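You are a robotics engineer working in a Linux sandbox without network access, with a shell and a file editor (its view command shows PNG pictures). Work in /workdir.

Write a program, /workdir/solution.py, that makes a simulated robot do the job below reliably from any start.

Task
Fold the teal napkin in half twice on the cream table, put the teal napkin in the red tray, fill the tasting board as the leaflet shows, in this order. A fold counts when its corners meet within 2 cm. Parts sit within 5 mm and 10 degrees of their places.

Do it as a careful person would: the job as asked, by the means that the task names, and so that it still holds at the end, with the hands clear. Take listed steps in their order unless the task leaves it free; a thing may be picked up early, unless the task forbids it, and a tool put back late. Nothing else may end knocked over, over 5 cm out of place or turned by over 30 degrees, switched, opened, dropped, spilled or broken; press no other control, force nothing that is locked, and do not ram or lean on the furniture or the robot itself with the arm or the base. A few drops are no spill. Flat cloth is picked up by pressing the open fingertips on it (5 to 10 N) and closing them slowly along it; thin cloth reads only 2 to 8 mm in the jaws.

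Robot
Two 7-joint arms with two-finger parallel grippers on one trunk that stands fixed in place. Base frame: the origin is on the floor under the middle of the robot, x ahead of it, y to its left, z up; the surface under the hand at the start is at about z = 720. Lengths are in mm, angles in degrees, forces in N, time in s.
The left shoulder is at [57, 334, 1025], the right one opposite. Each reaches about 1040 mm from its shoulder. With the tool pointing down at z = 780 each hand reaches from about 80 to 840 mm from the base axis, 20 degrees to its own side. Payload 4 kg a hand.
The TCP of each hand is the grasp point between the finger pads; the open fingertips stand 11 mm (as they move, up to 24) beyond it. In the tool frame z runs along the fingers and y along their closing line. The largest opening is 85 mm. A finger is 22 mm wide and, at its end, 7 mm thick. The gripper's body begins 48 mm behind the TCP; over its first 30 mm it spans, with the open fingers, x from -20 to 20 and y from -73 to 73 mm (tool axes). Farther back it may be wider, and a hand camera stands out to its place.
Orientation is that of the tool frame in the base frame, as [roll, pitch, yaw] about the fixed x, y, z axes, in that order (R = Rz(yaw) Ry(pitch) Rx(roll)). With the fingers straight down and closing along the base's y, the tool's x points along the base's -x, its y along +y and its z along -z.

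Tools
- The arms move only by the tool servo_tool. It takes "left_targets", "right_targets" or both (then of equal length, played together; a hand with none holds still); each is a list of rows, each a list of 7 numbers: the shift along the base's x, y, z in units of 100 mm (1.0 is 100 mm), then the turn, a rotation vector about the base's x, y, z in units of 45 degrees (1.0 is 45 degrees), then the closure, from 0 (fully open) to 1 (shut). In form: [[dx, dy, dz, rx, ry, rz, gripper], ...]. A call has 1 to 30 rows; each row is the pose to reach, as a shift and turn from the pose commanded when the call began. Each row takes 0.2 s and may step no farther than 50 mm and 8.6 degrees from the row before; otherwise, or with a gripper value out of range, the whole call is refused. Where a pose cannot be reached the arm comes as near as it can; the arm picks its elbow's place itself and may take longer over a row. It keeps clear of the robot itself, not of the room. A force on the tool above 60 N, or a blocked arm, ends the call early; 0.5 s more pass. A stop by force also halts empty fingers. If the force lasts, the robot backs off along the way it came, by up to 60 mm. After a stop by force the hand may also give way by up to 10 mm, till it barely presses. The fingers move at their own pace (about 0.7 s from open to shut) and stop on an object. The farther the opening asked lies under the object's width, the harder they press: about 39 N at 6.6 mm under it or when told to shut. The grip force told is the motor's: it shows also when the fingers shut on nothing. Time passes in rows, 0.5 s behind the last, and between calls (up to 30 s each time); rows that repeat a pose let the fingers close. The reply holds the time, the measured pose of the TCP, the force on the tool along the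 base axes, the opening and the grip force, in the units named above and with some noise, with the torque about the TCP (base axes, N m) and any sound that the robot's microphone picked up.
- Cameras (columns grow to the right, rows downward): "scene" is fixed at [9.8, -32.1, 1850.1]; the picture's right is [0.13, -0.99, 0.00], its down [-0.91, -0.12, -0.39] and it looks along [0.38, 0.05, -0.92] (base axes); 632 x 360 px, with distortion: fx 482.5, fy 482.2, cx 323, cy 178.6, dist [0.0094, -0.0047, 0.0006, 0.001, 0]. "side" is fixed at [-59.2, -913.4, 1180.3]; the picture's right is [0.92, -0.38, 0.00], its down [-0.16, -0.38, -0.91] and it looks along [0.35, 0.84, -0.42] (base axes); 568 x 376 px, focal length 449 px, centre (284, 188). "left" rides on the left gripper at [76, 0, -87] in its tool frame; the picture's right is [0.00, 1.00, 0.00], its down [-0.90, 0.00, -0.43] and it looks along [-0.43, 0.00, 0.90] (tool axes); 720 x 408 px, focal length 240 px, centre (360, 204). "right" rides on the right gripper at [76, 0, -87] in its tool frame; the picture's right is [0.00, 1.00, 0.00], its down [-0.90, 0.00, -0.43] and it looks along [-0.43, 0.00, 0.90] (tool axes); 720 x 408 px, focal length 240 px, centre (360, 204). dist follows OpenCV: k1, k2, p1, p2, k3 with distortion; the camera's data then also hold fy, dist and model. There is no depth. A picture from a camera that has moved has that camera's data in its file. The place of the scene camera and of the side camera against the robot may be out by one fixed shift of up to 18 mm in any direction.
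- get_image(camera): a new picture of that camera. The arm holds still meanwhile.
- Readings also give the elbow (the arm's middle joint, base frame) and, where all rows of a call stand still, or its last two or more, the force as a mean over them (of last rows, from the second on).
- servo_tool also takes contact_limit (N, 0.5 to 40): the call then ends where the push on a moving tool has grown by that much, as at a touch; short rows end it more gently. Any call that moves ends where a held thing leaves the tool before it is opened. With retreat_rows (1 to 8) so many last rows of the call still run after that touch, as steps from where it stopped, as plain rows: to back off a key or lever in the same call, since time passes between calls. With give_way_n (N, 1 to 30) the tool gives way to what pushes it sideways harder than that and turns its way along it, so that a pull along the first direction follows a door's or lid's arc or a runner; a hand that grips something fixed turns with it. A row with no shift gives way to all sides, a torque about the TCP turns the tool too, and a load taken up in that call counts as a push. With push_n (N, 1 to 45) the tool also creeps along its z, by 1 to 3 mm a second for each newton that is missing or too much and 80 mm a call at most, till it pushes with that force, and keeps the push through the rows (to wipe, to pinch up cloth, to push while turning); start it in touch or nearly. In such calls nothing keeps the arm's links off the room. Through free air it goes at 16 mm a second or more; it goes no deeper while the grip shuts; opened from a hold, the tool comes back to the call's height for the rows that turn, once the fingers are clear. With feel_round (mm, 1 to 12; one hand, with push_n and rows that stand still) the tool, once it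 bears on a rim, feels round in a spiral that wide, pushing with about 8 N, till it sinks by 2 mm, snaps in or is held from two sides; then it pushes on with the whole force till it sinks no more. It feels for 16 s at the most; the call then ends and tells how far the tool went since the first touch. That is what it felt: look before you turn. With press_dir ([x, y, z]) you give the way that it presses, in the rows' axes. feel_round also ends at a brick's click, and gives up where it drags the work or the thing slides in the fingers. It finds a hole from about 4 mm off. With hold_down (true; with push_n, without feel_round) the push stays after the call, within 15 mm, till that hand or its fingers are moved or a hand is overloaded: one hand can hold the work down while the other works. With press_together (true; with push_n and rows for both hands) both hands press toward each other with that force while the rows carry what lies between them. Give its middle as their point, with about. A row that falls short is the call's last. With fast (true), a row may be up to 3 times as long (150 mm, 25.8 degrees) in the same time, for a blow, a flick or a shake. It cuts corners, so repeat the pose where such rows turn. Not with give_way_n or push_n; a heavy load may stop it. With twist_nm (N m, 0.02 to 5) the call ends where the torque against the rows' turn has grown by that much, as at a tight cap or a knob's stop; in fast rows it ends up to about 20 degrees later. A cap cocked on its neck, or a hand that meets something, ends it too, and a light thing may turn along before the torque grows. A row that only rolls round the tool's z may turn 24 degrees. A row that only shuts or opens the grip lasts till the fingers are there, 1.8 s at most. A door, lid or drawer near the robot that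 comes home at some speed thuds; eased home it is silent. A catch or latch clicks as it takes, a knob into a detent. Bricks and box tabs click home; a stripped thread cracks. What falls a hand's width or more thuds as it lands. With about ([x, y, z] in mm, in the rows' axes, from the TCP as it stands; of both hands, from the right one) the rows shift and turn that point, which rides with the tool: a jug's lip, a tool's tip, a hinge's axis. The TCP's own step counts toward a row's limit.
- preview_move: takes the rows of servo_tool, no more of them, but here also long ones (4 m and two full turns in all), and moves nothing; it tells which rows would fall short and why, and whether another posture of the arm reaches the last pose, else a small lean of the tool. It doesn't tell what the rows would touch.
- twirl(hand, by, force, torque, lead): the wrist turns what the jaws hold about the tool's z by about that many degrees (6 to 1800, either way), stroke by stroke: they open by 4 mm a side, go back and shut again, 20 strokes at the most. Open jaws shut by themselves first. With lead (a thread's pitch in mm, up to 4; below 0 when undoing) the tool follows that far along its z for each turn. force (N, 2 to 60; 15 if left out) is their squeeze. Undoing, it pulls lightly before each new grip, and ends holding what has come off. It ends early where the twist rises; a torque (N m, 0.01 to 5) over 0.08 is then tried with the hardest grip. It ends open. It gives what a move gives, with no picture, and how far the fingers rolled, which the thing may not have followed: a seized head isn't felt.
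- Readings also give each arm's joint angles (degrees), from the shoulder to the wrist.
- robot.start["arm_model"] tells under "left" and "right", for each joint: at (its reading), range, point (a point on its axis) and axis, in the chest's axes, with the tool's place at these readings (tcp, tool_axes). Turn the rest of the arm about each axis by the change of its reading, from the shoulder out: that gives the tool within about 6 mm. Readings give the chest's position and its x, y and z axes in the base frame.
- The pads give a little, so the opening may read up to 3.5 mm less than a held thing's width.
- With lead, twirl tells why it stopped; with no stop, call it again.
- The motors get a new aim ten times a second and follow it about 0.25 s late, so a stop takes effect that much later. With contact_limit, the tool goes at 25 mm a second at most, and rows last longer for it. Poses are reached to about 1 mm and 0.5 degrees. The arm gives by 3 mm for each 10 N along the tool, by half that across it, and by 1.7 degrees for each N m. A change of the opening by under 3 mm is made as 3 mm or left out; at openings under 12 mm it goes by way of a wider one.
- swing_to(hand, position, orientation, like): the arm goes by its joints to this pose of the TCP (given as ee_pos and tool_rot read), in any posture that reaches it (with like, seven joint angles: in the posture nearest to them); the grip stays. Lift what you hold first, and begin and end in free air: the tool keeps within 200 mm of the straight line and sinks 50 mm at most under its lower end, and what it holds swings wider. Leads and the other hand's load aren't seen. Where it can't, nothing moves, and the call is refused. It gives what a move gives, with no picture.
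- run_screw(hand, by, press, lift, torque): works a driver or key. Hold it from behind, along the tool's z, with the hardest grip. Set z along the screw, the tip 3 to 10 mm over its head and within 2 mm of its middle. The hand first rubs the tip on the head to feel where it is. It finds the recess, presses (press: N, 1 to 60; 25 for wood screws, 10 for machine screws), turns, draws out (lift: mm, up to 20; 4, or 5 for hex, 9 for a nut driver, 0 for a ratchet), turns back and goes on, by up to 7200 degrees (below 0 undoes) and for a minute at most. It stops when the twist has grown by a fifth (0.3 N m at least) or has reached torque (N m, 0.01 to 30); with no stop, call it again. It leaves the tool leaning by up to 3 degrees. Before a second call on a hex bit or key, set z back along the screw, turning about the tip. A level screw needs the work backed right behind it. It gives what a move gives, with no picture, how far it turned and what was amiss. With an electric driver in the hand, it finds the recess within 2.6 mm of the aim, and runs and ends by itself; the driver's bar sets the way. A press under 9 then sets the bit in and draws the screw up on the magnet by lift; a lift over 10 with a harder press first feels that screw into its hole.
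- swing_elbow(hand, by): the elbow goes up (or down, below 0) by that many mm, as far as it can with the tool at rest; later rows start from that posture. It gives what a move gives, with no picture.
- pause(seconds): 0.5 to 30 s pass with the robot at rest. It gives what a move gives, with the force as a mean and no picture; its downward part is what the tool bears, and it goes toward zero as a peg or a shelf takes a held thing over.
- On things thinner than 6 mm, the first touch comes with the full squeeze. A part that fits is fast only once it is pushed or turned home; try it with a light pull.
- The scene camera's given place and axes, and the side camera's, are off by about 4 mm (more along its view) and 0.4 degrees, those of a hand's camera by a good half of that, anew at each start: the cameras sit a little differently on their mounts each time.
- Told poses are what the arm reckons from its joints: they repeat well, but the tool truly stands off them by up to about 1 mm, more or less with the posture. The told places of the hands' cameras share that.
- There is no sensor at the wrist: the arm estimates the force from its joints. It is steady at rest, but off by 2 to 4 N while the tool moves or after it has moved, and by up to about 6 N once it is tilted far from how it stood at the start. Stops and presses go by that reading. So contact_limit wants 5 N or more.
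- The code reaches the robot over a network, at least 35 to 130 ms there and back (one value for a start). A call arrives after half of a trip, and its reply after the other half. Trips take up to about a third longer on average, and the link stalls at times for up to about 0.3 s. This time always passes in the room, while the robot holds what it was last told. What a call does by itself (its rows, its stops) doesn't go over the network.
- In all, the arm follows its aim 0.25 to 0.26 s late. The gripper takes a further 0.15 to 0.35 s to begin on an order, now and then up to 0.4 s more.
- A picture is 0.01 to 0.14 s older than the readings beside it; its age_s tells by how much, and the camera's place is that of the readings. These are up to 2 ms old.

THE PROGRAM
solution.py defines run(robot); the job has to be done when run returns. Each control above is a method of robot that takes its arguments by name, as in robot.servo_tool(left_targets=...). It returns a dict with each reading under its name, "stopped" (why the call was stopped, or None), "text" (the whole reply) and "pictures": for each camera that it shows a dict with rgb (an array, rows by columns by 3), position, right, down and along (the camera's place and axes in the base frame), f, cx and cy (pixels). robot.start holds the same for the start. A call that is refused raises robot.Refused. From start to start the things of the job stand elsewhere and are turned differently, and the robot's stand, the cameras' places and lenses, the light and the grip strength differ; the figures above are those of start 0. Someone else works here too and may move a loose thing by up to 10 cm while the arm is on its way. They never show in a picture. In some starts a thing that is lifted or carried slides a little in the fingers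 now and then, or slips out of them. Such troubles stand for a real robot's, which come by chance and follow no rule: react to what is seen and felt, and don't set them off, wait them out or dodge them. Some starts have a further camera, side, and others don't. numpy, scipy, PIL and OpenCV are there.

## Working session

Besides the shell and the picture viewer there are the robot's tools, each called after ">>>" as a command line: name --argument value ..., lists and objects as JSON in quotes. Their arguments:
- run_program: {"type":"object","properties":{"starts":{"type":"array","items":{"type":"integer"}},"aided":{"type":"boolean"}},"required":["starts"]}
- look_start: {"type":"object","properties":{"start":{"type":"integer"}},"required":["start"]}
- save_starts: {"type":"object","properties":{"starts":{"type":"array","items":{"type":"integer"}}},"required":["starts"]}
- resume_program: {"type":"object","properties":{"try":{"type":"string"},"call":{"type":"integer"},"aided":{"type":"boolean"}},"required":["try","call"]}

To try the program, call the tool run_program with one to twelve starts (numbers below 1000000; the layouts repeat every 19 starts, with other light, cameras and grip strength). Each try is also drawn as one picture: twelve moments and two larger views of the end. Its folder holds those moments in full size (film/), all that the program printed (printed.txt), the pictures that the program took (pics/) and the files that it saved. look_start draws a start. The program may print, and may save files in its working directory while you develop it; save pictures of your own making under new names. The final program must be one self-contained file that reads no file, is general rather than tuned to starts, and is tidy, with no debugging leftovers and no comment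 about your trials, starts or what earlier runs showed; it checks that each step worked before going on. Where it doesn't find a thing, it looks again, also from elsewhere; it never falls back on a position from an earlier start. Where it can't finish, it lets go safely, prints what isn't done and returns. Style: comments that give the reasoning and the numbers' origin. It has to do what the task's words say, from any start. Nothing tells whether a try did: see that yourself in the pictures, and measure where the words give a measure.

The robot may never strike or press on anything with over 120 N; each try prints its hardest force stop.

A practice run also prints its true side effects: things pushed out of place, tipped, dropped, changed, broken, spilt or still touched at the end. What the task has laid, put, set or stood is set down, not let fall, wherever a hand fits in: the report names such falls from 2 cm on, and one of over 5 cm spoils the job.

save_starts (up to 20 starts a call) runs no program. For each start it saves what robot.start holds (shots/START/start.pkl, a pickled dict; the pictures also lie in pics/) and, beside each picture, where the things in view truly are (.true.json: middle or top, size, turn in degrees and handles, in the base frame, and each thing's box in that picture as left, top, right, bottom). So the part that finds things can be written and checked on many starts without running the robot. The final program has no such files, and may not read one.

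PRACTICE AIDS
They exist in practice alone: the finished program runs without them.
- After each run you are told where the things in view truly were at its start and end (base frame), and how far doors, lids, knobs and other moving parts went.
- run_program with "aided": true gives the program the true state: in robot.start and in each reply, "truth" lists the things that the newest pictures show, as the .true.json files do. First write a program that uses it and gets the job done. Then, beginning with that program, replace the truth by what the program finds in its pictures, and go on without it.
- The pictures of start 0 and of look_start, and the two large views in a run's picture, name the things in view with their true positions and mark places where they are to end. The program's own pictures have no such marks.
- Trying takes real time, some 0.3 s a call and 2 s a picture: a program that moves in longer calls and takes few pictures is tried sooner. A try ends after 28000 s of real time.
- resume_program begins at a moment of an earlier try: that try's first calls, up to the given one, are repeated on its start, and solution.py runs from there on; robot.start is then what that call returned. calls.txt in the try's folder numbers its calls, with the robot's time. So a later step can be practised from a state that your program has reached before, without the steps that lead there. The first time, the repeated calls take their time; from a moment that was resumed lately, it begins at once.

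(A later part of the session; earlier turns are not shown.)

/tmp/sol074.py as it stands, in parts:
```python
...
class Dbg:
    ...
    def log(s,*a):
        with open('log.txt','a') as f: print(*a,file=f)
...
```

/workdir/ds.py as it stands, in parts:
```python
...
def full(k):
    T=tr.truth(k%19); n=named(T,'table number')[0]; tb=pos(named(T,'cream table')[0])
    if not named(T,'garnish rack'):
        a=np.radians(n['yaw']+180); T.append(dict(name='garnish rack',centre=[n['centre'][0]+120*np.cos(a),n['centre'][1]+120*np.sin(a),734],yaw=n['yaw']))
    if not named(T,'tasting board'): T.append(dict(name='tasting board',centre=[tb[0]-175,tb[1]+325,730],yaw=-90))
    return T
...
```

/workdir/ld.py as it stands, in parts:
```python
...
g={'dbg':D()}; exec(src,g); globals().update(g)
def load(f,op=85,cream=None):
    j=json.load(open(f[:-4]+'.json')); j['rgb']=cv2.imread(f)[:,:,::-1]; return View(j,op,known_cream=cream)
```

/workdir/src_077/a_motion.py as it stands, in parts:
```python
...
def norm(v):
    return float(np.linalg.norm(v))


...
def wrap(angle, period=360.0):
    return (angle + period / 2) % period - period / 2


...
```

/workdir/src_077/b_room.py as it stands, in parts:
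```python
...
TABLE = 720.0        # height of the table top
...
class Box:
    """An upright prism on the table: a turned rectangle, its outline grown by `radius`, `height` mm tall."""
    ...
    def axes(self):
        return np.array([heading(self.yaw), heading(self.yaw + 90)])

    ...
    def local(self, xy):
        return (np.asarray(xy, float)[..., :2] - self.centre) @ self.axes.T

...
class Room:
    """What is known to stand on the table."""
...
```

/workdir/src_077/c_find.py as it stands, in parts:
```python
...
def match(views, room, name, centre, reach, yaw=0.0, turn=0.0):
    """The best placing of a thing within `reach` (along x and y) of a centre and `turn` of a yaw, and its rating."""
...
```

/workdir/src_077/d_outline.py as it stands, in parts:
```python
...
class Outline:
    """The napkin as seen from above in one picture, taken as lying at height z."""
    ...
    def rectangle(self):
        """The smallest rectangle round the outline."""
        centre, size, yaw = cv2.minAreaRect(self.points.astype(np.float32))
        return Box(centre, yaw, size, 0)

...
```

View /workdir/view/m.png

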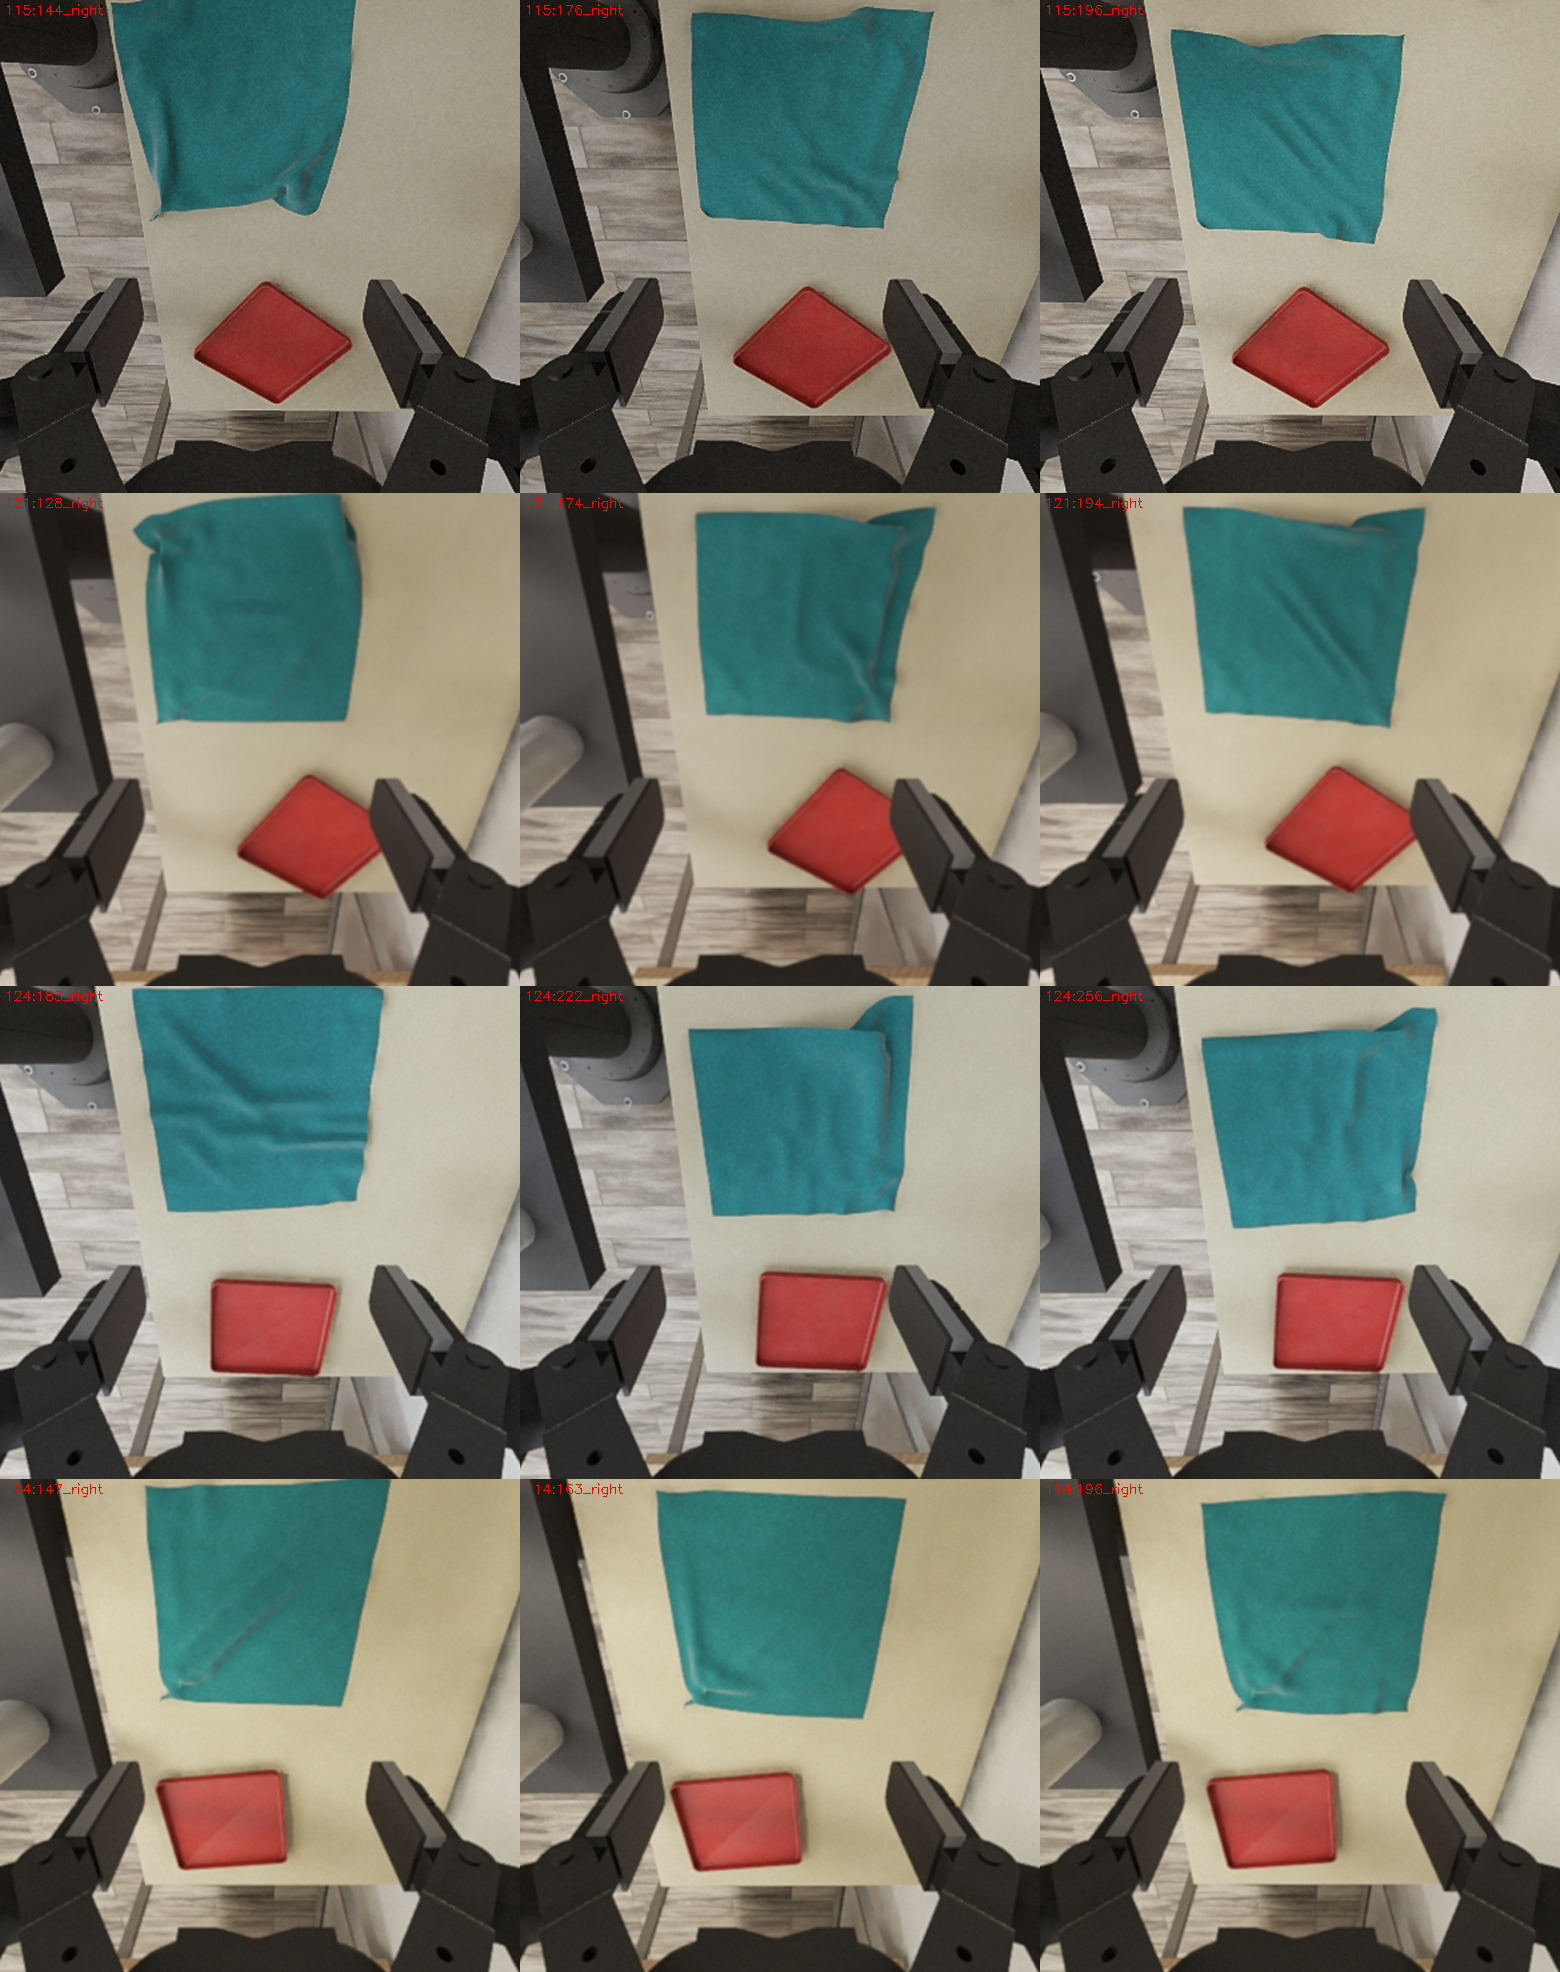

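```bash
cd /workdir; cat ld.py; cat sg.py; ls runs | sed 's/_start.*//' | uniq | tail -25 | tr '\n' ' '; grep -l "CHECK second" runs/*/log.txt | wc -l; cat src/a_motion.py | sed -n 1,120p
```

```text
import sys; sys.path.insert(0,'/workdir')
import json,numpy as np,cv2
src=''.join(open(f).read() for f in sorted(__import__('glob').glob('/workdir/src/*.py')))
class D:
    def __getattr__(s,k): return lambda *a,**k:None
g={'dbg':D()}; exec(src,g); globals().update(g)
def load(f,op=85,cream=None):
    j=json.load(open(f[:-4]+'.json')); j['rgb']=cv2.imread(f)[:,:,::-1]; return View(j,op,known_cream=cream)
import sys,numpy as np,itertools
from sf import folds
for run in sys.argv[1:]:
    for d,s,(nt,nb,fb,ft) in folds(run):
        A,P,H,E=s['A'],s['P'],s['H'],s['E']; f=lambda v:'(%3d,%3d)'%tuple(v[:2]); n=np.linalg.norm
        D=max(n(E[a]-E[b]) for a,b in itertools.combinations(range(4),2))
        mid=(min(A[nt,0],A[nb,0])+max(A[ft,0],A[fb,0]))/2
        R=P.copy(); R[[nt,nb],0]-=mid; R[[ft,fb],0]=mid-R[[ft,fb],0]
        Dp=max(n((R[a]-R[b])[:2]) for a,b in itertools.combinations(range(4),2))
        h=lambda v:'(%3d,%3d)'%(v[2],v[1])
        print(d[5:8],d[14:].ljust(4),'P nt',f(R[nt]-R[fb]),'nb',f(R[nb]-R[fb]),'ft',f(R[ft]-R[fb]),'Dp %3d'%Dp,'| H nt',h(H[nt]-H[fb]),'nb',h(H[nb]-H[fb]),'ft',h(H[ft]-H[fb]),'| E nt',f(E[nt]-E[fb]),'nb',f(E[nb]-E[fb]),'ft',f(E[ft]-E[fb]),'D %3d'%D,len(s['w']))
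053 054 055 056 057 058 059 060 061 062 063 064 065 066 067 068 069 070 071 072 073 074 075 076 077 11
from collections import namedtuple
from functools import cached_property, partial

import cv2
import numpy as np
from scipy import ndimage, optimize
from scipy.spatial.transform import Rotation

HANDS = ("left", "right")
OTHER = {"left": "right", "right": "left"}
UP = np.array([0.0, 0.0, 1.0])
FULL_OPEN = 85.0
HAND_CAMERA = np.array([76.0, 0.0, -87.0])   # in the tool's axes


class GiveUp(Exception):
    """A step that cannot be finished; the message says why."""


class Setback(GiveUp):
    """A step that went wrong, but may work when it is tried afresh."""


# ---------------------------------------------------------------- geometry

def unit(v):
    v = np.asarray(v, float)
    return v / max(np.linalg.norm(v), 1e-9)


def norm(v):
    return float(np.linalg.norm(v))


def heading(degrees):
    return np.array([np.cos(np.radians(degrees)), np.sin(np.radians(degrees))])


def bearing(v):
    return float(np.degrees(np.arctan2(v[1], v[0])))


def perp(v):
    return np.array([-v[1], v[0]])


def wrap(angle, period=360.0):
    return (angle + period / 2) % period - period / 2


def at(xy, z):
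    return np.array([xy[0], xy[1], z], float)


def tip_reach(opening):
    """How far the fingertips stand beyond the TCP: 11 mm open, 24 mm shut, on the arc of a 57 mm link."""
    return np.sqrt(57.15 ** 2 - (opening / 2 - 5.5) ** 2) - 32.55


def rotation(source, target):
    """The matrix of the shortest turn that takes one direction to another."""
    axis = np.cross(source, target)
    return Rotation.from_rotvec(unit(axis) * np.arctan2(norm(axis), np.dot(source, target))).as_matrix()


# ------------------------------------------------------------------ motion

class Pose:
    """A hand's aim: TCP, yaw about the vertical, lean and jaw opening.

    At yaw 0 the fingers point down and close along y, and the hand camera looks along +x. The yaw is not wrapped,
    since the last joint is not endless. `lean` is the level direction in which the fingers point, times the
    degrees by which they do so.
    """

    def __init__(self, p, yaw, lean=(0.0, 0.0), opening=FULL_OPEN):
        self.p, self.yaw, self.opening = np.array(p, float), float(yaw), float(opening)
        self.lean = np.array(lean, float)

    @classmethod
    def of(cls, p, axes, near_yaw, opening):
        """The pose with those tool axes, its yaw within half a turn of `near_yaw`."""
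        lean = unit(axes[:2, 2]) * np.degrees(np.arccos(np.clip(-axes[2, 2], -1, 1)))
        turn = cls(p, 0.0, lean).axes.T @ axes
        return cls(p, near_yaw + wrap(-bearing(turn[:2, 0]) - near_yaw), lean, opening)

    def but(self, **changes):
        return Pose(**{**vars(self), **changes})

    def shifted(self, by):
        return self.but(p=self.p + by)

    def turned(self, by):
        """Turned about the vertical, so that what the hand holds upright stays so."""
        return self.but(yaw=self.yaw + by, lean=norm(self.lean) * heading(bearing(self.lean) + by))

    def towards(self, other, t):
        return Pose(**{k: v + t * (getattr(other, k) - v) for k, v in vars(self).items()})

    @property
    def axes(self):
        tilt = Rotation.from_rotvec([self.lean[1], -self.lean[0], 0.0], degrees=True)
        return (tilt * Rotation.from_euler("z", self.yaw, degrees=True)).as_matrix() @ np.diag([-1.0, 1.0, -1.0])


class Arms:
    """The robot's tools in terms of absolute poses."""

    SHOULDER = {"left": np.array([57.0, 334.0, 1025.0]), "right": np.array([57.0, -334.0, 1025.0])}
    UPPER_ARM, FOREARM, WRIST_BACK = 421.0, 314.0, 310.0   # from the arm model; the last runs from the wrist joint to the TCP
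    WRIST_RANGE = (280.0, 715.0)   # shoulder to wrist joint: 260 mm folded up and 734 mm stretched, less margins

    def __init__(self, robot):
        self.robot, self.reply = robot, robot.start
        self.yaw, self.opening = {}, {}
        self.lens = {hand: np.zeros(3) for hand in HANDS}   # how far each camera sits off its told place, in its axes
        self.cream = {}                                     # the table's colour in each camera's first picture
        for hand in HANDS:
            self.unwrap_yaw(hand)
            self.opening[hand] = min(self.width(hand), FULL_OPEN) if self.squeeze(hand) < 10 else 0.0
```

```bash
cd /workdir; python3 - <<'E'
import glob,re
for f in sorted(glob.glob('runs/07*/log.txt')+glob.glob('runs/06*/log.txt')):
    L=open(f).read().split('\n'); st=None; out=[]
    for l in L:
        if l.startswith('FLAT'): st=1; out.append('FLAT')
        elif st:
            m=re.match(r'\s*([\d.]+) #\d+ (\w+) .* d (\d+ \d+ \d+ \d+) x (\d+ \d+)',l)
            if m and m[2] in('look','pulled','hang'):
                if m[2]=='hang': st=None; out.append('|'); continue
                out.append(f'{m[2]}[{m[3]} x {m[4]}]')
            if 'smooth' in l: out.append(l.strip())
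    if len(out)>3: print(f[5:-8],*out)
E
```

```text
069_start102 FLAT look[311 307 300 304 x 429 436] pulled[313 312 308 311 x 450 430] look[308 311 308 308 x 443 431] |
069_start106 FLAT look[303 309 304 305 x 440 422] pulled[314 315 311 309 x 440 443] look[311 313 307 304 x 439 435] |
069_start110 FLAT look[301 312 299 306 x 439 422] pulled[313 315 314 309 x 439 445] look[312 314 309 305 x 440 437] |
069_start111 FLAT look[295 312 296 306 x 436 418] smooth left 88 5.0 pulled[307 314 315 311 x 442 440] look[306 313 312 307 x 442 433] smooth left 90 4.9 look[306 313 312 307 x 442 433] |
074_start3862 FLAT look[300 312 298 300 x 427 429] | FLAT look[305 314 280 307 x 426 426]
074_start3863 FLAT look[299 313 304 305 x 429 435] pulled[309 318 315 310 x 450 436] look[309 314 311 310 x 443 436] |
074_start3865 FLAT look[305 296 304 303 x 429 426] smooth right 96 4.9 look[305 296 309 308 x 429 432] |
074_start3866 FLAT look[296 307 283 302 x 420 421] pulled[310 312 305 305 x 444 428] look[310 307 303 305 x 438 428] |
074_start3867 FLAT look[303 315 298 302 x 438 424] pulled[315 317 316 309 x 443 446] look[314 316 311 304 x 442 438] |
074_start3868 FLAT look[309 310 306 285 x 428 428] pulled[314 315 308 306 x 449 429] look[308 313 308 303 x 443 428] |
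074_start3870 FLAT look[305 307 298 308 x 425 436] pulled[312 314 315 311 x 446 439] look[312 309 312 312 x 441 439] |
074_start3871 FLAT look[276 312 285 299 x 407 422] pulled[282 314 303 302 x 433 415] look[281 306 299 302 x 424 416] |
074_start3873 FLAT look[301 306 308 303 x 425 436] pulled[307 314 312 309 x 445 433] look[308 307 311 310 x 440 434] |
077_start125 FLAT look[296 309 308 305 x 438 423] pulled[310 317 313 309 x 437 445] look[310 317 308 304 x 437 438] |
```

```bash
cd /workdir; cat > ck.py <<'E'
from ld import *
import glob,re,itertools,pickle
out=[]
for f in sorted(glob.glob('runs/0[5-7]*/log.txt')):
    d=f[:-8]
    if int(d[5:8])<58: continue
    try: calls=[l.split() for l in open(d+'/calls.txt')]
    except: continue
    pics=[p for p in sorted(glob.glob(d+'/pics/*.png'),key=lambda f:int(f.split('/')[-1].split('_')[0])) if '/000_' not in p]
    gi=[c for c in calls if c[-1]=='get_image']; off=len(gi)-len(pics); prev=None
    for l in open(f):
        m=re.match(r'\s*([\d.]+) #\d+ (\w+) (\[\[.*\]\])',l)
        if not m: continue
        c=np.array(eval(m[3])); D=max(norm((a-b)) for a,b in itertools.combinations(c,2))
        if m[2]=='look' and prev=='dragged' and D<70:
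            cand=[i for i,g in enumerate(gi) if float(g[1])<float(m[1])+0.8]
            if 0<=cand[-1]-off<len(pics): out.append((pics[cand[-1]-off],c,D))
        prev=m[2]
print(len(out)); pickle.dump(out,open('ck.pkl','wb'))
for p,c,D in sorted(out,key=lambda o:o[2]): print(p,round(D),end='; ')
E
python3 ck.py; grep -n "class View" -A75 src/b_room.py | head -130
```

```text
50
runs/063_start96/pics/302_right.png 5; runs/063_start99/pics/203_right.png 7; runs/068_start3852/pics/262_right.png 7; runs/064_start3833/pics/218_right.png 8; runs/069_start100/pics/230_right.png 8; runs/064_start3832/pics/229_right.png 9; runs/069_start102/pics/267_right.png 9; runs/074_start3864/pics/265_right.png 9; runs/063_start93/pics/242_right.png 9; runs/074_start3867/pics/258_right.png 9; runs/061_start57/pics/214_scene.png 10; runs/077_start116/pics/242_right.png 10; runs/069_start110/pics/284_right.png 11; runs/068_start3851/pics/258_right.png 13; runs/068_start3850/pics/224_right.png 14; runs/074_start3866/pics/279_right.png 17; runs/074_start3870/pics/258_right.png 17; runs/064_start3836/pics/256_right.png 18; runs/074_start3873/pics/247_right.png 18; runs/068_start3855/pics/229_right.png 19; runs/063_start95/pics/284_right.png 19; runs/063_start97/pics/232_right.png 19; runs/074_start3865/pics/327_right.png 20; runs/069_start107/pics/319_right.png 21; runs/074_start3872/pics/259_right.png 21; runs/063_start90/pics/199_right.png 22; runs/068_start3856/pics/209_right.png 23; runs/069_start111/pics/272_right.png 23; runs/064_start3841/pics/265_right.png 24; runs/060_start57/pics/212_scene.png 26; runs/068_start3853/pics/234_right.png 26; runs/064_start3827/pics/291_right.png 26; runs/068_start3858/pics/270_right.png 27; runs/074_start3871/pics/359_right.png 27; runs/068_start3859/pics/256_right.png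 28; runs/059_start57/pics/207_right.png 29; runs/064_start3834/pics/244_right.png 29; runs/063_start92/pics/213_right.png 31; runs/068_start3861/pics/276_right.png 32; runs/077_start125/pics/298_right.png 34; runs/058_start57/pics/216_right.png 37; runs/063_start88/pics/208_right.png 37; runs/068_start3854/pics/227_right.png 41; runs/068_start3857/pics/203_right.png 41; runs/077_start119/pics/287_right.png 41; runs/074_start3868/pics/288_right.png 45; runs/064_start3842/pics/274_right.png 48; runs/063_start89/pics/211_right.png 48; runs/063_start94/pics/213_right.png 55; runs/064_start3820/pics/256_right.png 69; 
```

```bash
cd /workdir; cat > ck2.py <<'E'
from ld import *
import pickle
out=[o for o in sorted(pickle.load(open('ck.pkl','rb')),key=lambda o:o[2]) if 'right' in o[0]]
room=Room(); tiles=[]; rows=[]
for p,c,D in out:
    v=load(p); o=Outline(v,room,TABLE+6); b=o.rectangle()
    turns=round(wrap(0-b.yaw)/90); b=Box(b.centre,b.yaw+90*turns,b.size[::-1] if turns%2 else b.size,0)
    L=b.local(o.points); cl=b.local(c[:,:2])
    notch=np.min(np.linalg.norm(L+b.size/2,axis=1))
    print(p[5:].ljust(36),'D %2d'%D,'h %3d'%(v.position[2]-720),b.size.round(1),'area %.3f'%(o.area/155**2),'fill %.3f'%(o.area/b.size.prod()),'notch %.1f'%notch,(cl+b.size/2).round().astype(int).tolist())
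    rows.append((p,D,b.size,o.area,notch,L,cl))
    S=2.4; gx,gy=np.meshgrid(np.arange(-25,75,1/S),np.arange(75,-25,-1/S))
    W=b.centre+(gx[...,None]-b.size[0]/2)*b.axes[0]+(gy[...,None]-b.size[1]/2)*b.axes[1]
    P=np.concatenate([W,np.full(W.shape[:2]+(1,),TABLE+6)],2).reshape(-1,3)
    px=v.pixel(P) if hasattr(v,'pixel') else v.project(P)
    px=np.array(px).reshape(W.shape).astype(np.float32)
    im=cv2.remap(cv2.imread(p),px[...,0],px[...,1],cv2.INTER_CUBIC)
    im=np.clip(im*1.5,0,255).astype(np.uint8)
    for q in cl+b.size/2: cv2.circle(im,(int((q[0]+25)*S),int((75-q[1])*S)),2,(0,0,255),-1)
    cv2.putText(im,'%s D%d'%(p.split('/')[1][-4:],D),(2,14),0,0.5,(0,0,0),2); tiles.append(im)
pickle.dump(rows,open('ck2.pkl','wb'))
while len(tiles)%8: tiles.append(tiles[0]*0)
cv2.imwrite('view/m.png',np.vstack([np.hstack(tiles[i:i+8]) for i in range(0,len(tiles),8)]))
E
grep -n "def \|^class " src/b_room.py; python3 ck2.py
```

```text
10:class Box:
13:    def __init__(self, centre, yaw, size, height, radius=0.0):
18:    def axes(self):
21:    def place(self, local):
24:    def local(self, xy):
27:    def corners(self):
30:    def nearest(self, xy):
33:    def grown(self, by):
37:    def distance(self, points):
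48:def hand_balls(pose):
61:def hands_gap(one, other):
66:class Room:
69:    def __init__(self):
75:    def near_edge(self):
79:    def rack_pegs(self):
83:    def leaflet_steps(self):
88:    def solids(self, without=()):
102:    def floor(self, places):
108:    def gap(self, points, without=()):
111:    def hand_gap(self, pose, without=()):
117:class Job:
120:    def __init__(self, arms, room):
125:    def leaning(self, hand, point, beyond, yaw, opening, level=False):
140:    def fingertips_at(self, hand, point, yaw, opening, level=False):
143:    def in_reach(self, hand, pose):
149:    def camera_over(self, hand, xy, height, yaw):
154:    def gap(self, hand, pose, without=()):
158:    def route(self, hand, goal, without=()):
176:    def travel(self, hand, goal, without=()):
185:    def go(self, ways, **options):
192:    def retry(action, recover, times=3):
203:    def lift(self, hand):
212:    def straighten(self, hand):
220:    def view(self, hand, xy, height, yaw):
236:    def park(self, hand):
063_start96/pics/302_right.png       D  5 h 329 [162.9 157.4] area 1.010 fill 0.946 notch 8.4 [[9, 3], [11, 1], [13, 5], [9, 3]]Traceback (most recent call last):
  File "/workdir/ck2.py", line 15, in <module>
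    px=v.pixel(P) if hasattr(v,'pixel') else v.project(P)
                                             ^^^^^^^^^
AttributeError: 'View' object has no attribute 'project'
```

```bash
cd /workdir; grep -n "class View" -A85 src/a_motion.py; sed -n 185,242p src/b_room.py
```

```text
260:class View:
261-    """A picture with its camera: goes between pixels and places in the base frame."""
262-
263-    def __init__(self, picture, opening, shift=(0.0, 0.0, 0.0), known_cream=None):
264-        self.rgb, self.opening, self.known_cream, self.shades = np.asarray(picture["rgb"], np.uint8), opening, known_cream, {}
265-        self.axes = np.array([picture["right"], picture["down"], picture["along"]], float)
266-        self.position = np.array(picture["position"], float) + shift @ self.axes
267-        self.matrix = np.array([[picture["f"], 0, picture["cx"]],
268-                                [0, picture.get("fy", picture["f"]), picture["cy"]], [0, 0, 1]], float)
269-        # cx and cy count from the picture's corner, array indices from the middle of the first pixel.
270-        self.matrix[:2, 2] -= 0.5
271-        self.dist = np.array(picture.get("dist", np.zeros(5)), float)
272-
273-    def pixels(self, points):
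274-        local = (np.asarray(points, float) - self.position) @ self.axes.T
275-        depth = np.maximum(local[..., 2], 1e-3)
276-        x, y = np.clip(local[..., 0] / depth, -3, 3), np.clip(local[..., 1] / depth, -3, 3)
277-        k1, k2, p1, p2, k3 = self.dist
278-        r2 = x * x + y * y
279-        radial = 1 + r2 * (k1 + r2 * (k2 + r2 * k3))
280-        x, y = x * radial + 2 * p1 * x * y + p2 * (r2 + 2 * x * x), y * radial + p1 * (r2 + 2 * y * y) + 2 * p2 * x * y
281-        return np.stack([self.matrix[0, 2] + self.matrix[0, 0] * x, self.matrix[1, 2] + self.matrix[1, 1] * y], -1)
282-
283-    def pixel_size(self, points):
284-        """The millimetres that a pixel spans at each of the points."""
285-        return (points - self.position) @ self.axes[2] / self.matrix[0, 0]
286-
287-    def rays(self, pixels):
288-        pixels = np.asarray(pixels, float)
289-        flat = cv2.undistortPoints(pixels.reshape(-1, 1, 2), self.matrix, self.dist).reshape(pixels.shape)
290-        return np.concatenate([flat, np.ones_like(flat[..., :1])], -1) @ self.axes
291-
292-    def on_plane(self, pixels, z):
293-        """The x and y at which the pixels' rays meet the level plane at height z."""
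294-        rays = self.rays(pixels)
295-        return self.position[:2] + rays[..., :2] * ((z - self.position[2]) / np.minimum(rays[..., 2:], -1e-3))
296-
297-    def sample(self, points, image=None):
298-        """The picture (or an image of its size) at an array of places; 0 outside it."""
299-        where = self.pixels(points).astype(np.float32)
300-        return cv2.remap(self.rgb if image is None else image, where[..., 0], where[..., 1], cv2.INTER_LINEAR)
301-
302-    @cached_property
303-    def clear(self):
304-        """1 where the picture shows the room, 0 where a hand camera sees its own fingers."""
305-        rows, columns = np.indices(self.rgb.shape[:2])
306-        # The fingertips are 120 mm from the lens, so 2 px to the mm; their links slope away down the picture.
307-        aside = np.abs(columns - self.matrix[0, 2]) - self.opening
308-        tips = 222 + 15 * (self.opening / FULL_OPEN) ** 3
309-        fingers = (aside > -10) & (rows > tips + 0.5 * np.maximum(aside - 45, 0))
310-        return (~fingers & (rows < 365)).astype(np.float32)
311-
312-    @cached_property
313-    def logs(self):
314-        """Log of red, green and blue: differences of these do not change with the brightness."""
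315-        return np.log(cv2.GaussianBlur(self.rgb.astype(np.float32), (0, 0), 0.7) + 8)
316-
317-    @cached_property
318-    def cream(self):
319-        """The `logs` of the table: the median over the pixels on it that come near to the colour expected of it."""
320-        # Once that colour is known, what is redder (the board) or bluer (the rack, the leaflet) can be left out.
321-        expected, redder, bluer = ([5.25, 5.2, 5.07], 0.3, 0.3) if self.known_cream is None else (self.known_cream, 0.2, 0.04)
322-        logs = self.logs[::6, ::6]
323-        places = self.on_plane(6.0 * np.moveaxis(np.indices(logs.shape[:2])[::-1], 0, -1), TABLE)
324-        red, green, blue = np.moveaxis(logs - expected, -1, 0)
325-        near = (np.abs(red - green) < redder) & (blue - green > -0.42) & (blue - green < bluer) & (logs[..., 1] > np.log(70))
326-        near &= (self.clear[::6, ::6] > 0) & (np.abs(places[..., 0] - 540) < 270) & (np.abs(places[..., 1]) < 550)
327-        return np.float32(np.median(logs[near], axis=0) if near.sum() > 30 else expected)
328-
329-    @cached_property
330-    def tint(self):
331-        """`logs` less those of the table, which takes out the light's and the camera's colour cast."""
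332-        return self.logs - self.cream
333-
334-    @cached_property
335-    def teal(self):
336-        """About 0.85 on teal things and 0.25 in their sheen; 0.1 on grey ones, 0 on the table."""
337-        return self.tint @ np.array([-1, 0.5, 0.5], np.float32)
338-
339-    @cached_property
340-    def yellow(self):
341-        """0.35 on a wafer and more on the number; at most 0.18 on the board's wood, 0 on the table."""
342-        return (self.tint @ np.array([-0.5, 1.5, -1], np.float32)) * (self.teal < 0.1)
343-
344-    def shade(self, name):
345-        """How well, from 0 to 1, each pixel fits a colour, an "edge" or a small "dark" spot, or does "not"."""
    def go(self, ways, **options):
        stopped = self.arms.move(ways, **options)
        if stopped:
            self.stuck |= set(ways)
            raise Setback(stopped)

    @staticmethod
    def retry(action, recover, times=3):
        for attempt in range(times):
            try:
                if attempt:
                    recover()
                return action()
            except Setback as why:
                dbg.log('SETBACK', why)  #D
                reason = str(why)
        raise GiveUp(reason)

    def lift(self, hand):
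        """Takes a hand straight up, out of whatever it was at; unless it has a load, it opens a little first."""
        now = self.arms.pose(hand)
        if hand not in self.loads:
            now.opening = min(max(self.arms.width(hand) + 15, now.opening), FULL_OPEN)
            self.arms.move({hand: now}, rest=2)
        if now.p[2] < TABLE + 180:
            self.arms.move({hand: now.shifted(70 * UP)}, step=20)

    def straighten(self, hand):
        """Brings an arm that is in free air to its usual posture, with the elbow up."""
        side = 1 if hand == "left" else -1
        self.arms.call("swing_to", hand=hand, position=[340, side * 400 - 70, 1050], orientation=[180, 0, -90 * side],
                       like=[0, 20, -10, 90, 5, 70, 80])
        self.arms.unwrap_yaw(hand)
        self.stuck.discard(hand)

    def view(self, hand, xy, height, yaw):
        """A picture of a place from above; since it tells where it was taken, the arm need not get all the way."""
        # The first and third joints creep round against each other as the hand goes to and fro.
        if hand not in self.loads and abs(self.arms.reply[hand + "_joint angles"][0]) > 85:
            dbg.log('UNWIND', hand, self.arms.reply[hand + "_joint angles"])  #D
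            self.park(hand)
            self.straighten(hand)
        while height < 450 and self.room.hand_gap(self.camera_over(hand, xy, height, yaw)) < 15:
            height += 20
        try:
            self.travel(hand, self.camera_over(hand, xy, height, yaw))
        except Setback:
            if self.arms.pose(hand).p[2] < TABLE + 150:
                raise
        return self.arms.picture(hand)

    def park(self, hand):
        """Takes a hand up and to its own side, out of the other arm's way and of its camera's view."""
        side = 1 if hand == "left" else -1
        goal = Pose([340, side * 400 - 70, 1050], side * 90)
        if norm(self.arms.pose(hand).p - goal.p) > 20 and self.arms.move({hand: self.route(hand, goal)}, step=45):
            self.lift(hand)
            self.straighten(hand)
```

```bash
cd /workdir; sed -i "s/px=v.pixel(P) if.*/px=v.pixels(P)/" ck2.py; python3 ck2.py
```

```text
063_start96/pics/302_right.png       D  5 h 329 [162.9 157.4] area 1.010 fill 0.946 notch 8.4 [[9, 3], [11, 1], [13, 5], [9, 3]]
063_start99/pics/203_right.png       D  6 h 329 [162.9 158.9] area 1.029 fill 0.956 notch 4.7 [[6, -1], [7, 3], [1, 0], [4, 3]]
068_start3852/pics/262_right.png     D  7 h 330 [158.4 156.8] area 0.995 fill 0.962 notch 3.2 [[5, 1], [4, 3], [6, 0], [8, 3]]
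064_start3833/pics/218_right.png     D  7 h 329 [161.4 157.9] area 1.007 fill 0.949 notch 6.2 [[5, -1], [5, 2], [2, 3], [6, 4]]
069_start100/pics/230_right.png      D  7 h 329 [160.9 160. ] area 1.035 fill 0.966 notch 6.9 [[0, 8], [4, 9], [5, 6], [2, 11]]
064_start3832/pics/229_right.png     D  8 h 329 [163.5 159.8] area 1.039 fill 0.955 notch 4.7 [[8, -3], [4, 2], [1, 0], [3, 3]]
069_start102/pics/267_right.png      D  8 h 330 [160.1 159.2] area 1.034 fill 0.974 notch 5.0 [[-1, 0], [2, 4], [0, 3], [0, 5]]
074_start3864/pics/265_right.png     D  9 h 328 [158.9 158. ] area 1.018 fill 0.974 notch 2.7 [[7, 2], [5, 5], [1, 2], [6, 8]]
063_start93/pics/242_right.png       D  9 h 330 [162.4 159.4] area 1.030 fill 0.955 notch 5.7 [[5, 2], [11, -1], [5, 1], [3, 0]]
074_start3867/pics/258_right.png     D  9 h 329 [159.8 157.8] area 1.023 fill 0.975 notch 5.6 [[5, -2], [2, 4], [-2, 3], [2, 4]]
077_start116/pics/242_right.png      D 10 h 330 [162.3 157.8] area 1.033 fill 0.969 notch 4.1 [[10, 4], [4, 6], [2, 5], [2, 9]]
069_start110/pics/284_right.png      D 10 h 329 [164.4 161.8] area 1.078 fill 0.973 notch 3.6 [[11, 2], [7, 9], [4, 4], [7, 7]]
068_start3851/pics/258_right.png     D 12 h 329 [155.7 159.9] area 0.971 fill 0.937 notch 6.5 [[11, -2], [10, 1], [3, 5], [2, 5]]
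068_start3850/pics/224_right.png     D 13 h 330 [165.5 157. ] area 1.046 fill 0.967 notch 1.3 [[11, 4], [9, 2], [-1, -1], [7, 0]]
074_start3866/pics/279_right.png     D 17 h 329 [158.7 159.8] area 1.024 fill 0.970 notch 5.2 [[6, 4], [13, -5], [-1, 1], [1, 4]]
074_start3870/pics/258_right.png     D 17 h 330 [162.6 163.8] area 1.072 fill 0.967 notch 9.3 [[10, -4], [0, 7], [-4, 6], [1, 7]]
064_start3836/pics/256_right.png     D 18 h 330 [168.1 157.4] area 0.999 fill 0.907 notch 5.9 [[10, -1], [20, -2], [4, 6], [3, 2]]
074_start3873/pics/247_right.png     D 18 h 329 [159.3 163.6] area 1.048 fill 0.967 notch 6.8 [[5, 8], [16, 0], [0, 7], [4, 13]]
068_start3855/pics/229_right.png     D 18 h 330 [161.  161.2] area 0.995 fill 0.921 notch 12.7 [[11, 6], [12, 2], [17, 10], [12, 8]]
063_start95/pics/284_right.png       D 19 h 329 [160.1 163. ] area 1.023 fill 0.942 notch 10.0 [[-1, 5], [-1, 8], [3, 4], [16, 1]]
063_start97/pics/232_right.png       D 19 h 328 [164.3 154.4] area 0.991 fill 0.938 notch 2.8 [[12, 0], [14, -2], [-5, 1], [0, 5]]
074_start3865/pics/327_right.png     D 20 h 330 [164.5 163.5] area 1.049 fill 0.937 notch 5.4 [[7, 2], [3, 3], [4, 21], [21, 10]]
069_start107/pics/319_right.png      D 20 h 329 [167.1 160.5] area 1.059 fill 0.949 notch 14.4 [[13, -1], [0, 12], [17, 0], [15, 2]]
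074_start3872/pics/259_right.png     D 21 h 329 [162.6 163.6] area 1.056 fill 0.954 notch 6.4 [[6, 9], [18, 1], [1, 10], [1, 14]]
063_start90/pics/199_right.png       D 22 h 329 [161.1 163. ] area 1.016 fill 0.930 notch 7.9 [[2, 9], [21, 0], [0, 7], [3, 10]]
068_start3856/pics/209_right.png     D 22 h 329 [166.4 175.3] area 1.101 fill 0.907 notch 12.1 [[11, -4], [5, 13], [-2, 14], [10, -1]]
069_start111/pics/272_right.png      D 22 h 329 [169.8 159.6] area 1.068 fill 0.947 notch 12.5 [[22, 0], [24, 6], [4, 12], [11, 10]]
064_start3841/pics/265_right.png     D 24 h 329 [161.5 168.3] area 1.046 fill 0.924 notch 9.6 [[-3, 12], [4, 12], [14, -6], [2, 2]]
068_start3853/pics/234_right.png     D 26 h 329 [170.9 159.7] area 1.051 fill 0.925 notch 12.1 [[19, -1], [15, 5], [-2, 13], [21, 5]]
064_start3827/pics/291_right.png     D 26 h 328 [162.  174.9] area 1.081 fill 0.916 notch 8.3 [[8, 23], [8, 6], [7, 13], [2, 31]]
068_start3858/pics/270_right.png     D 27 h 329 [167.9 157.7] area 1.031 fill 0.936 notch 12.8 [[12, -3], [11, -4], [-3, 15], [21, 0]]
074_start3871/pics/359_right.png     D 27 h 329 [163.7 168.8] area 1.065 fill 0.926 notch 11.7 [[7, 13], [17, -3], [2, 12], [1, 19]]
068_start3859/pics/256_right.png     D 27 h 329 [168. 159.] area 1.003 fill 0.902 notch 14.8 [[14, -3], [21, -6], [14, -8], [2, 11]]
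059_start57/pics/207_right.png       D 29 h 329 [157.  156.4] area 0.949 fill 0.929 notch 4.8 [[2, 30], [-5, 11], [-6, 3], [-6, 32]]
064_start3834/pics/244_right.png     D 29 h 329 [175.8 165.1] area 1.090 fill 0.902 notch 3.3 [[23, 8], [26, 12], [0, -2], [24, 7]]
063_start92/pics/213_right.png       D 30 h 330 [166.7 180.3] area 1.132 fill 0.905 notch 4.4 [[8, 25], [15, -1], [-2, 1], [8, 29]]
068_start3861/pics/276_right.png     D 32 h 329 [170.7 157.3] area 1.033 fill 0.924 notch 16.6 [[1, 19], [21, 4], [28, 1], [21, 4]]
077_start125/pics/298_right.png      D 34 h 329 [160.2 169.3] area 1.055 fill 0.934 notch 17.6 [[29, -1], [6, 18], [0, 17], [2, 16]]
058_start57/pics/216_right.png       D 36 h 328 [159.1 159.6] area 0.993 fill 0.940 notch 5.0 [[6, 8], [29, 5], [-5, 6], [-4, 13]]
063_start88/pics/208_right.png       D 37 h 329 [162.1 167.7] area 1.037 fill 0.917 notch 8.2 [[13, 4], [7, 39], [2, 26], [11, 3]]
068_start3854/pics/227_right.png     D 40 h 330 [170.3 160.1] area 1.013 fill 0.892 notch 23.9 [[-2, 22], [33, 1], [29, -3], [30, 1]]
068_start3857/pics/203_right.png     D 41 h 329 [175.4 173.4] area 1.115 fill 0.881 notch 20.4 [[27, -4], [20, 15], [0, 28], [21, -1]]
077_start119/pics/287_right.png      D 41 h 329 [169.4 176.9] area 1.069 fill 0.857 notch 23.8 [[33, -1], [20, 24], [1, 25], [24, 3]]
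074_start3868/pics/288_right.png     D 44 h 329 [165.1 168.8] area 1.048 fill 0.904 notch 21.0 [[-7, 17], [10, 14], [29, -5], [-7, 22]]
064_start3842/pics/274_right.png     D 47 h 329 [183.2 168.6] area 1.079 fill 0.839 notch 31.3 [[34, 14], [41, 6], [35, 1], [0, 31]]
063_start89/pics/211_right.png       D 48 h 329 [176.  161.3] area 1.126 fill 0.953 notch 9.4 [[2, 6], [48, 2], [28, 3], [0, 8]]
063_start94/pics/213_right.png       D 55 h 329 [187.4 171.8] area 1.094 fill 0.816 notch 30.6 [[41, -2], [30, 16], [-4, 30], [31, 8]]
064_start3820/pics/256_right.png     D 69 h 329 [196.1 176.6] area 1.210 fill 0.839 notch 44.8 [[29, 36], [53, 25], [43, -1], [-3, 49]]
```

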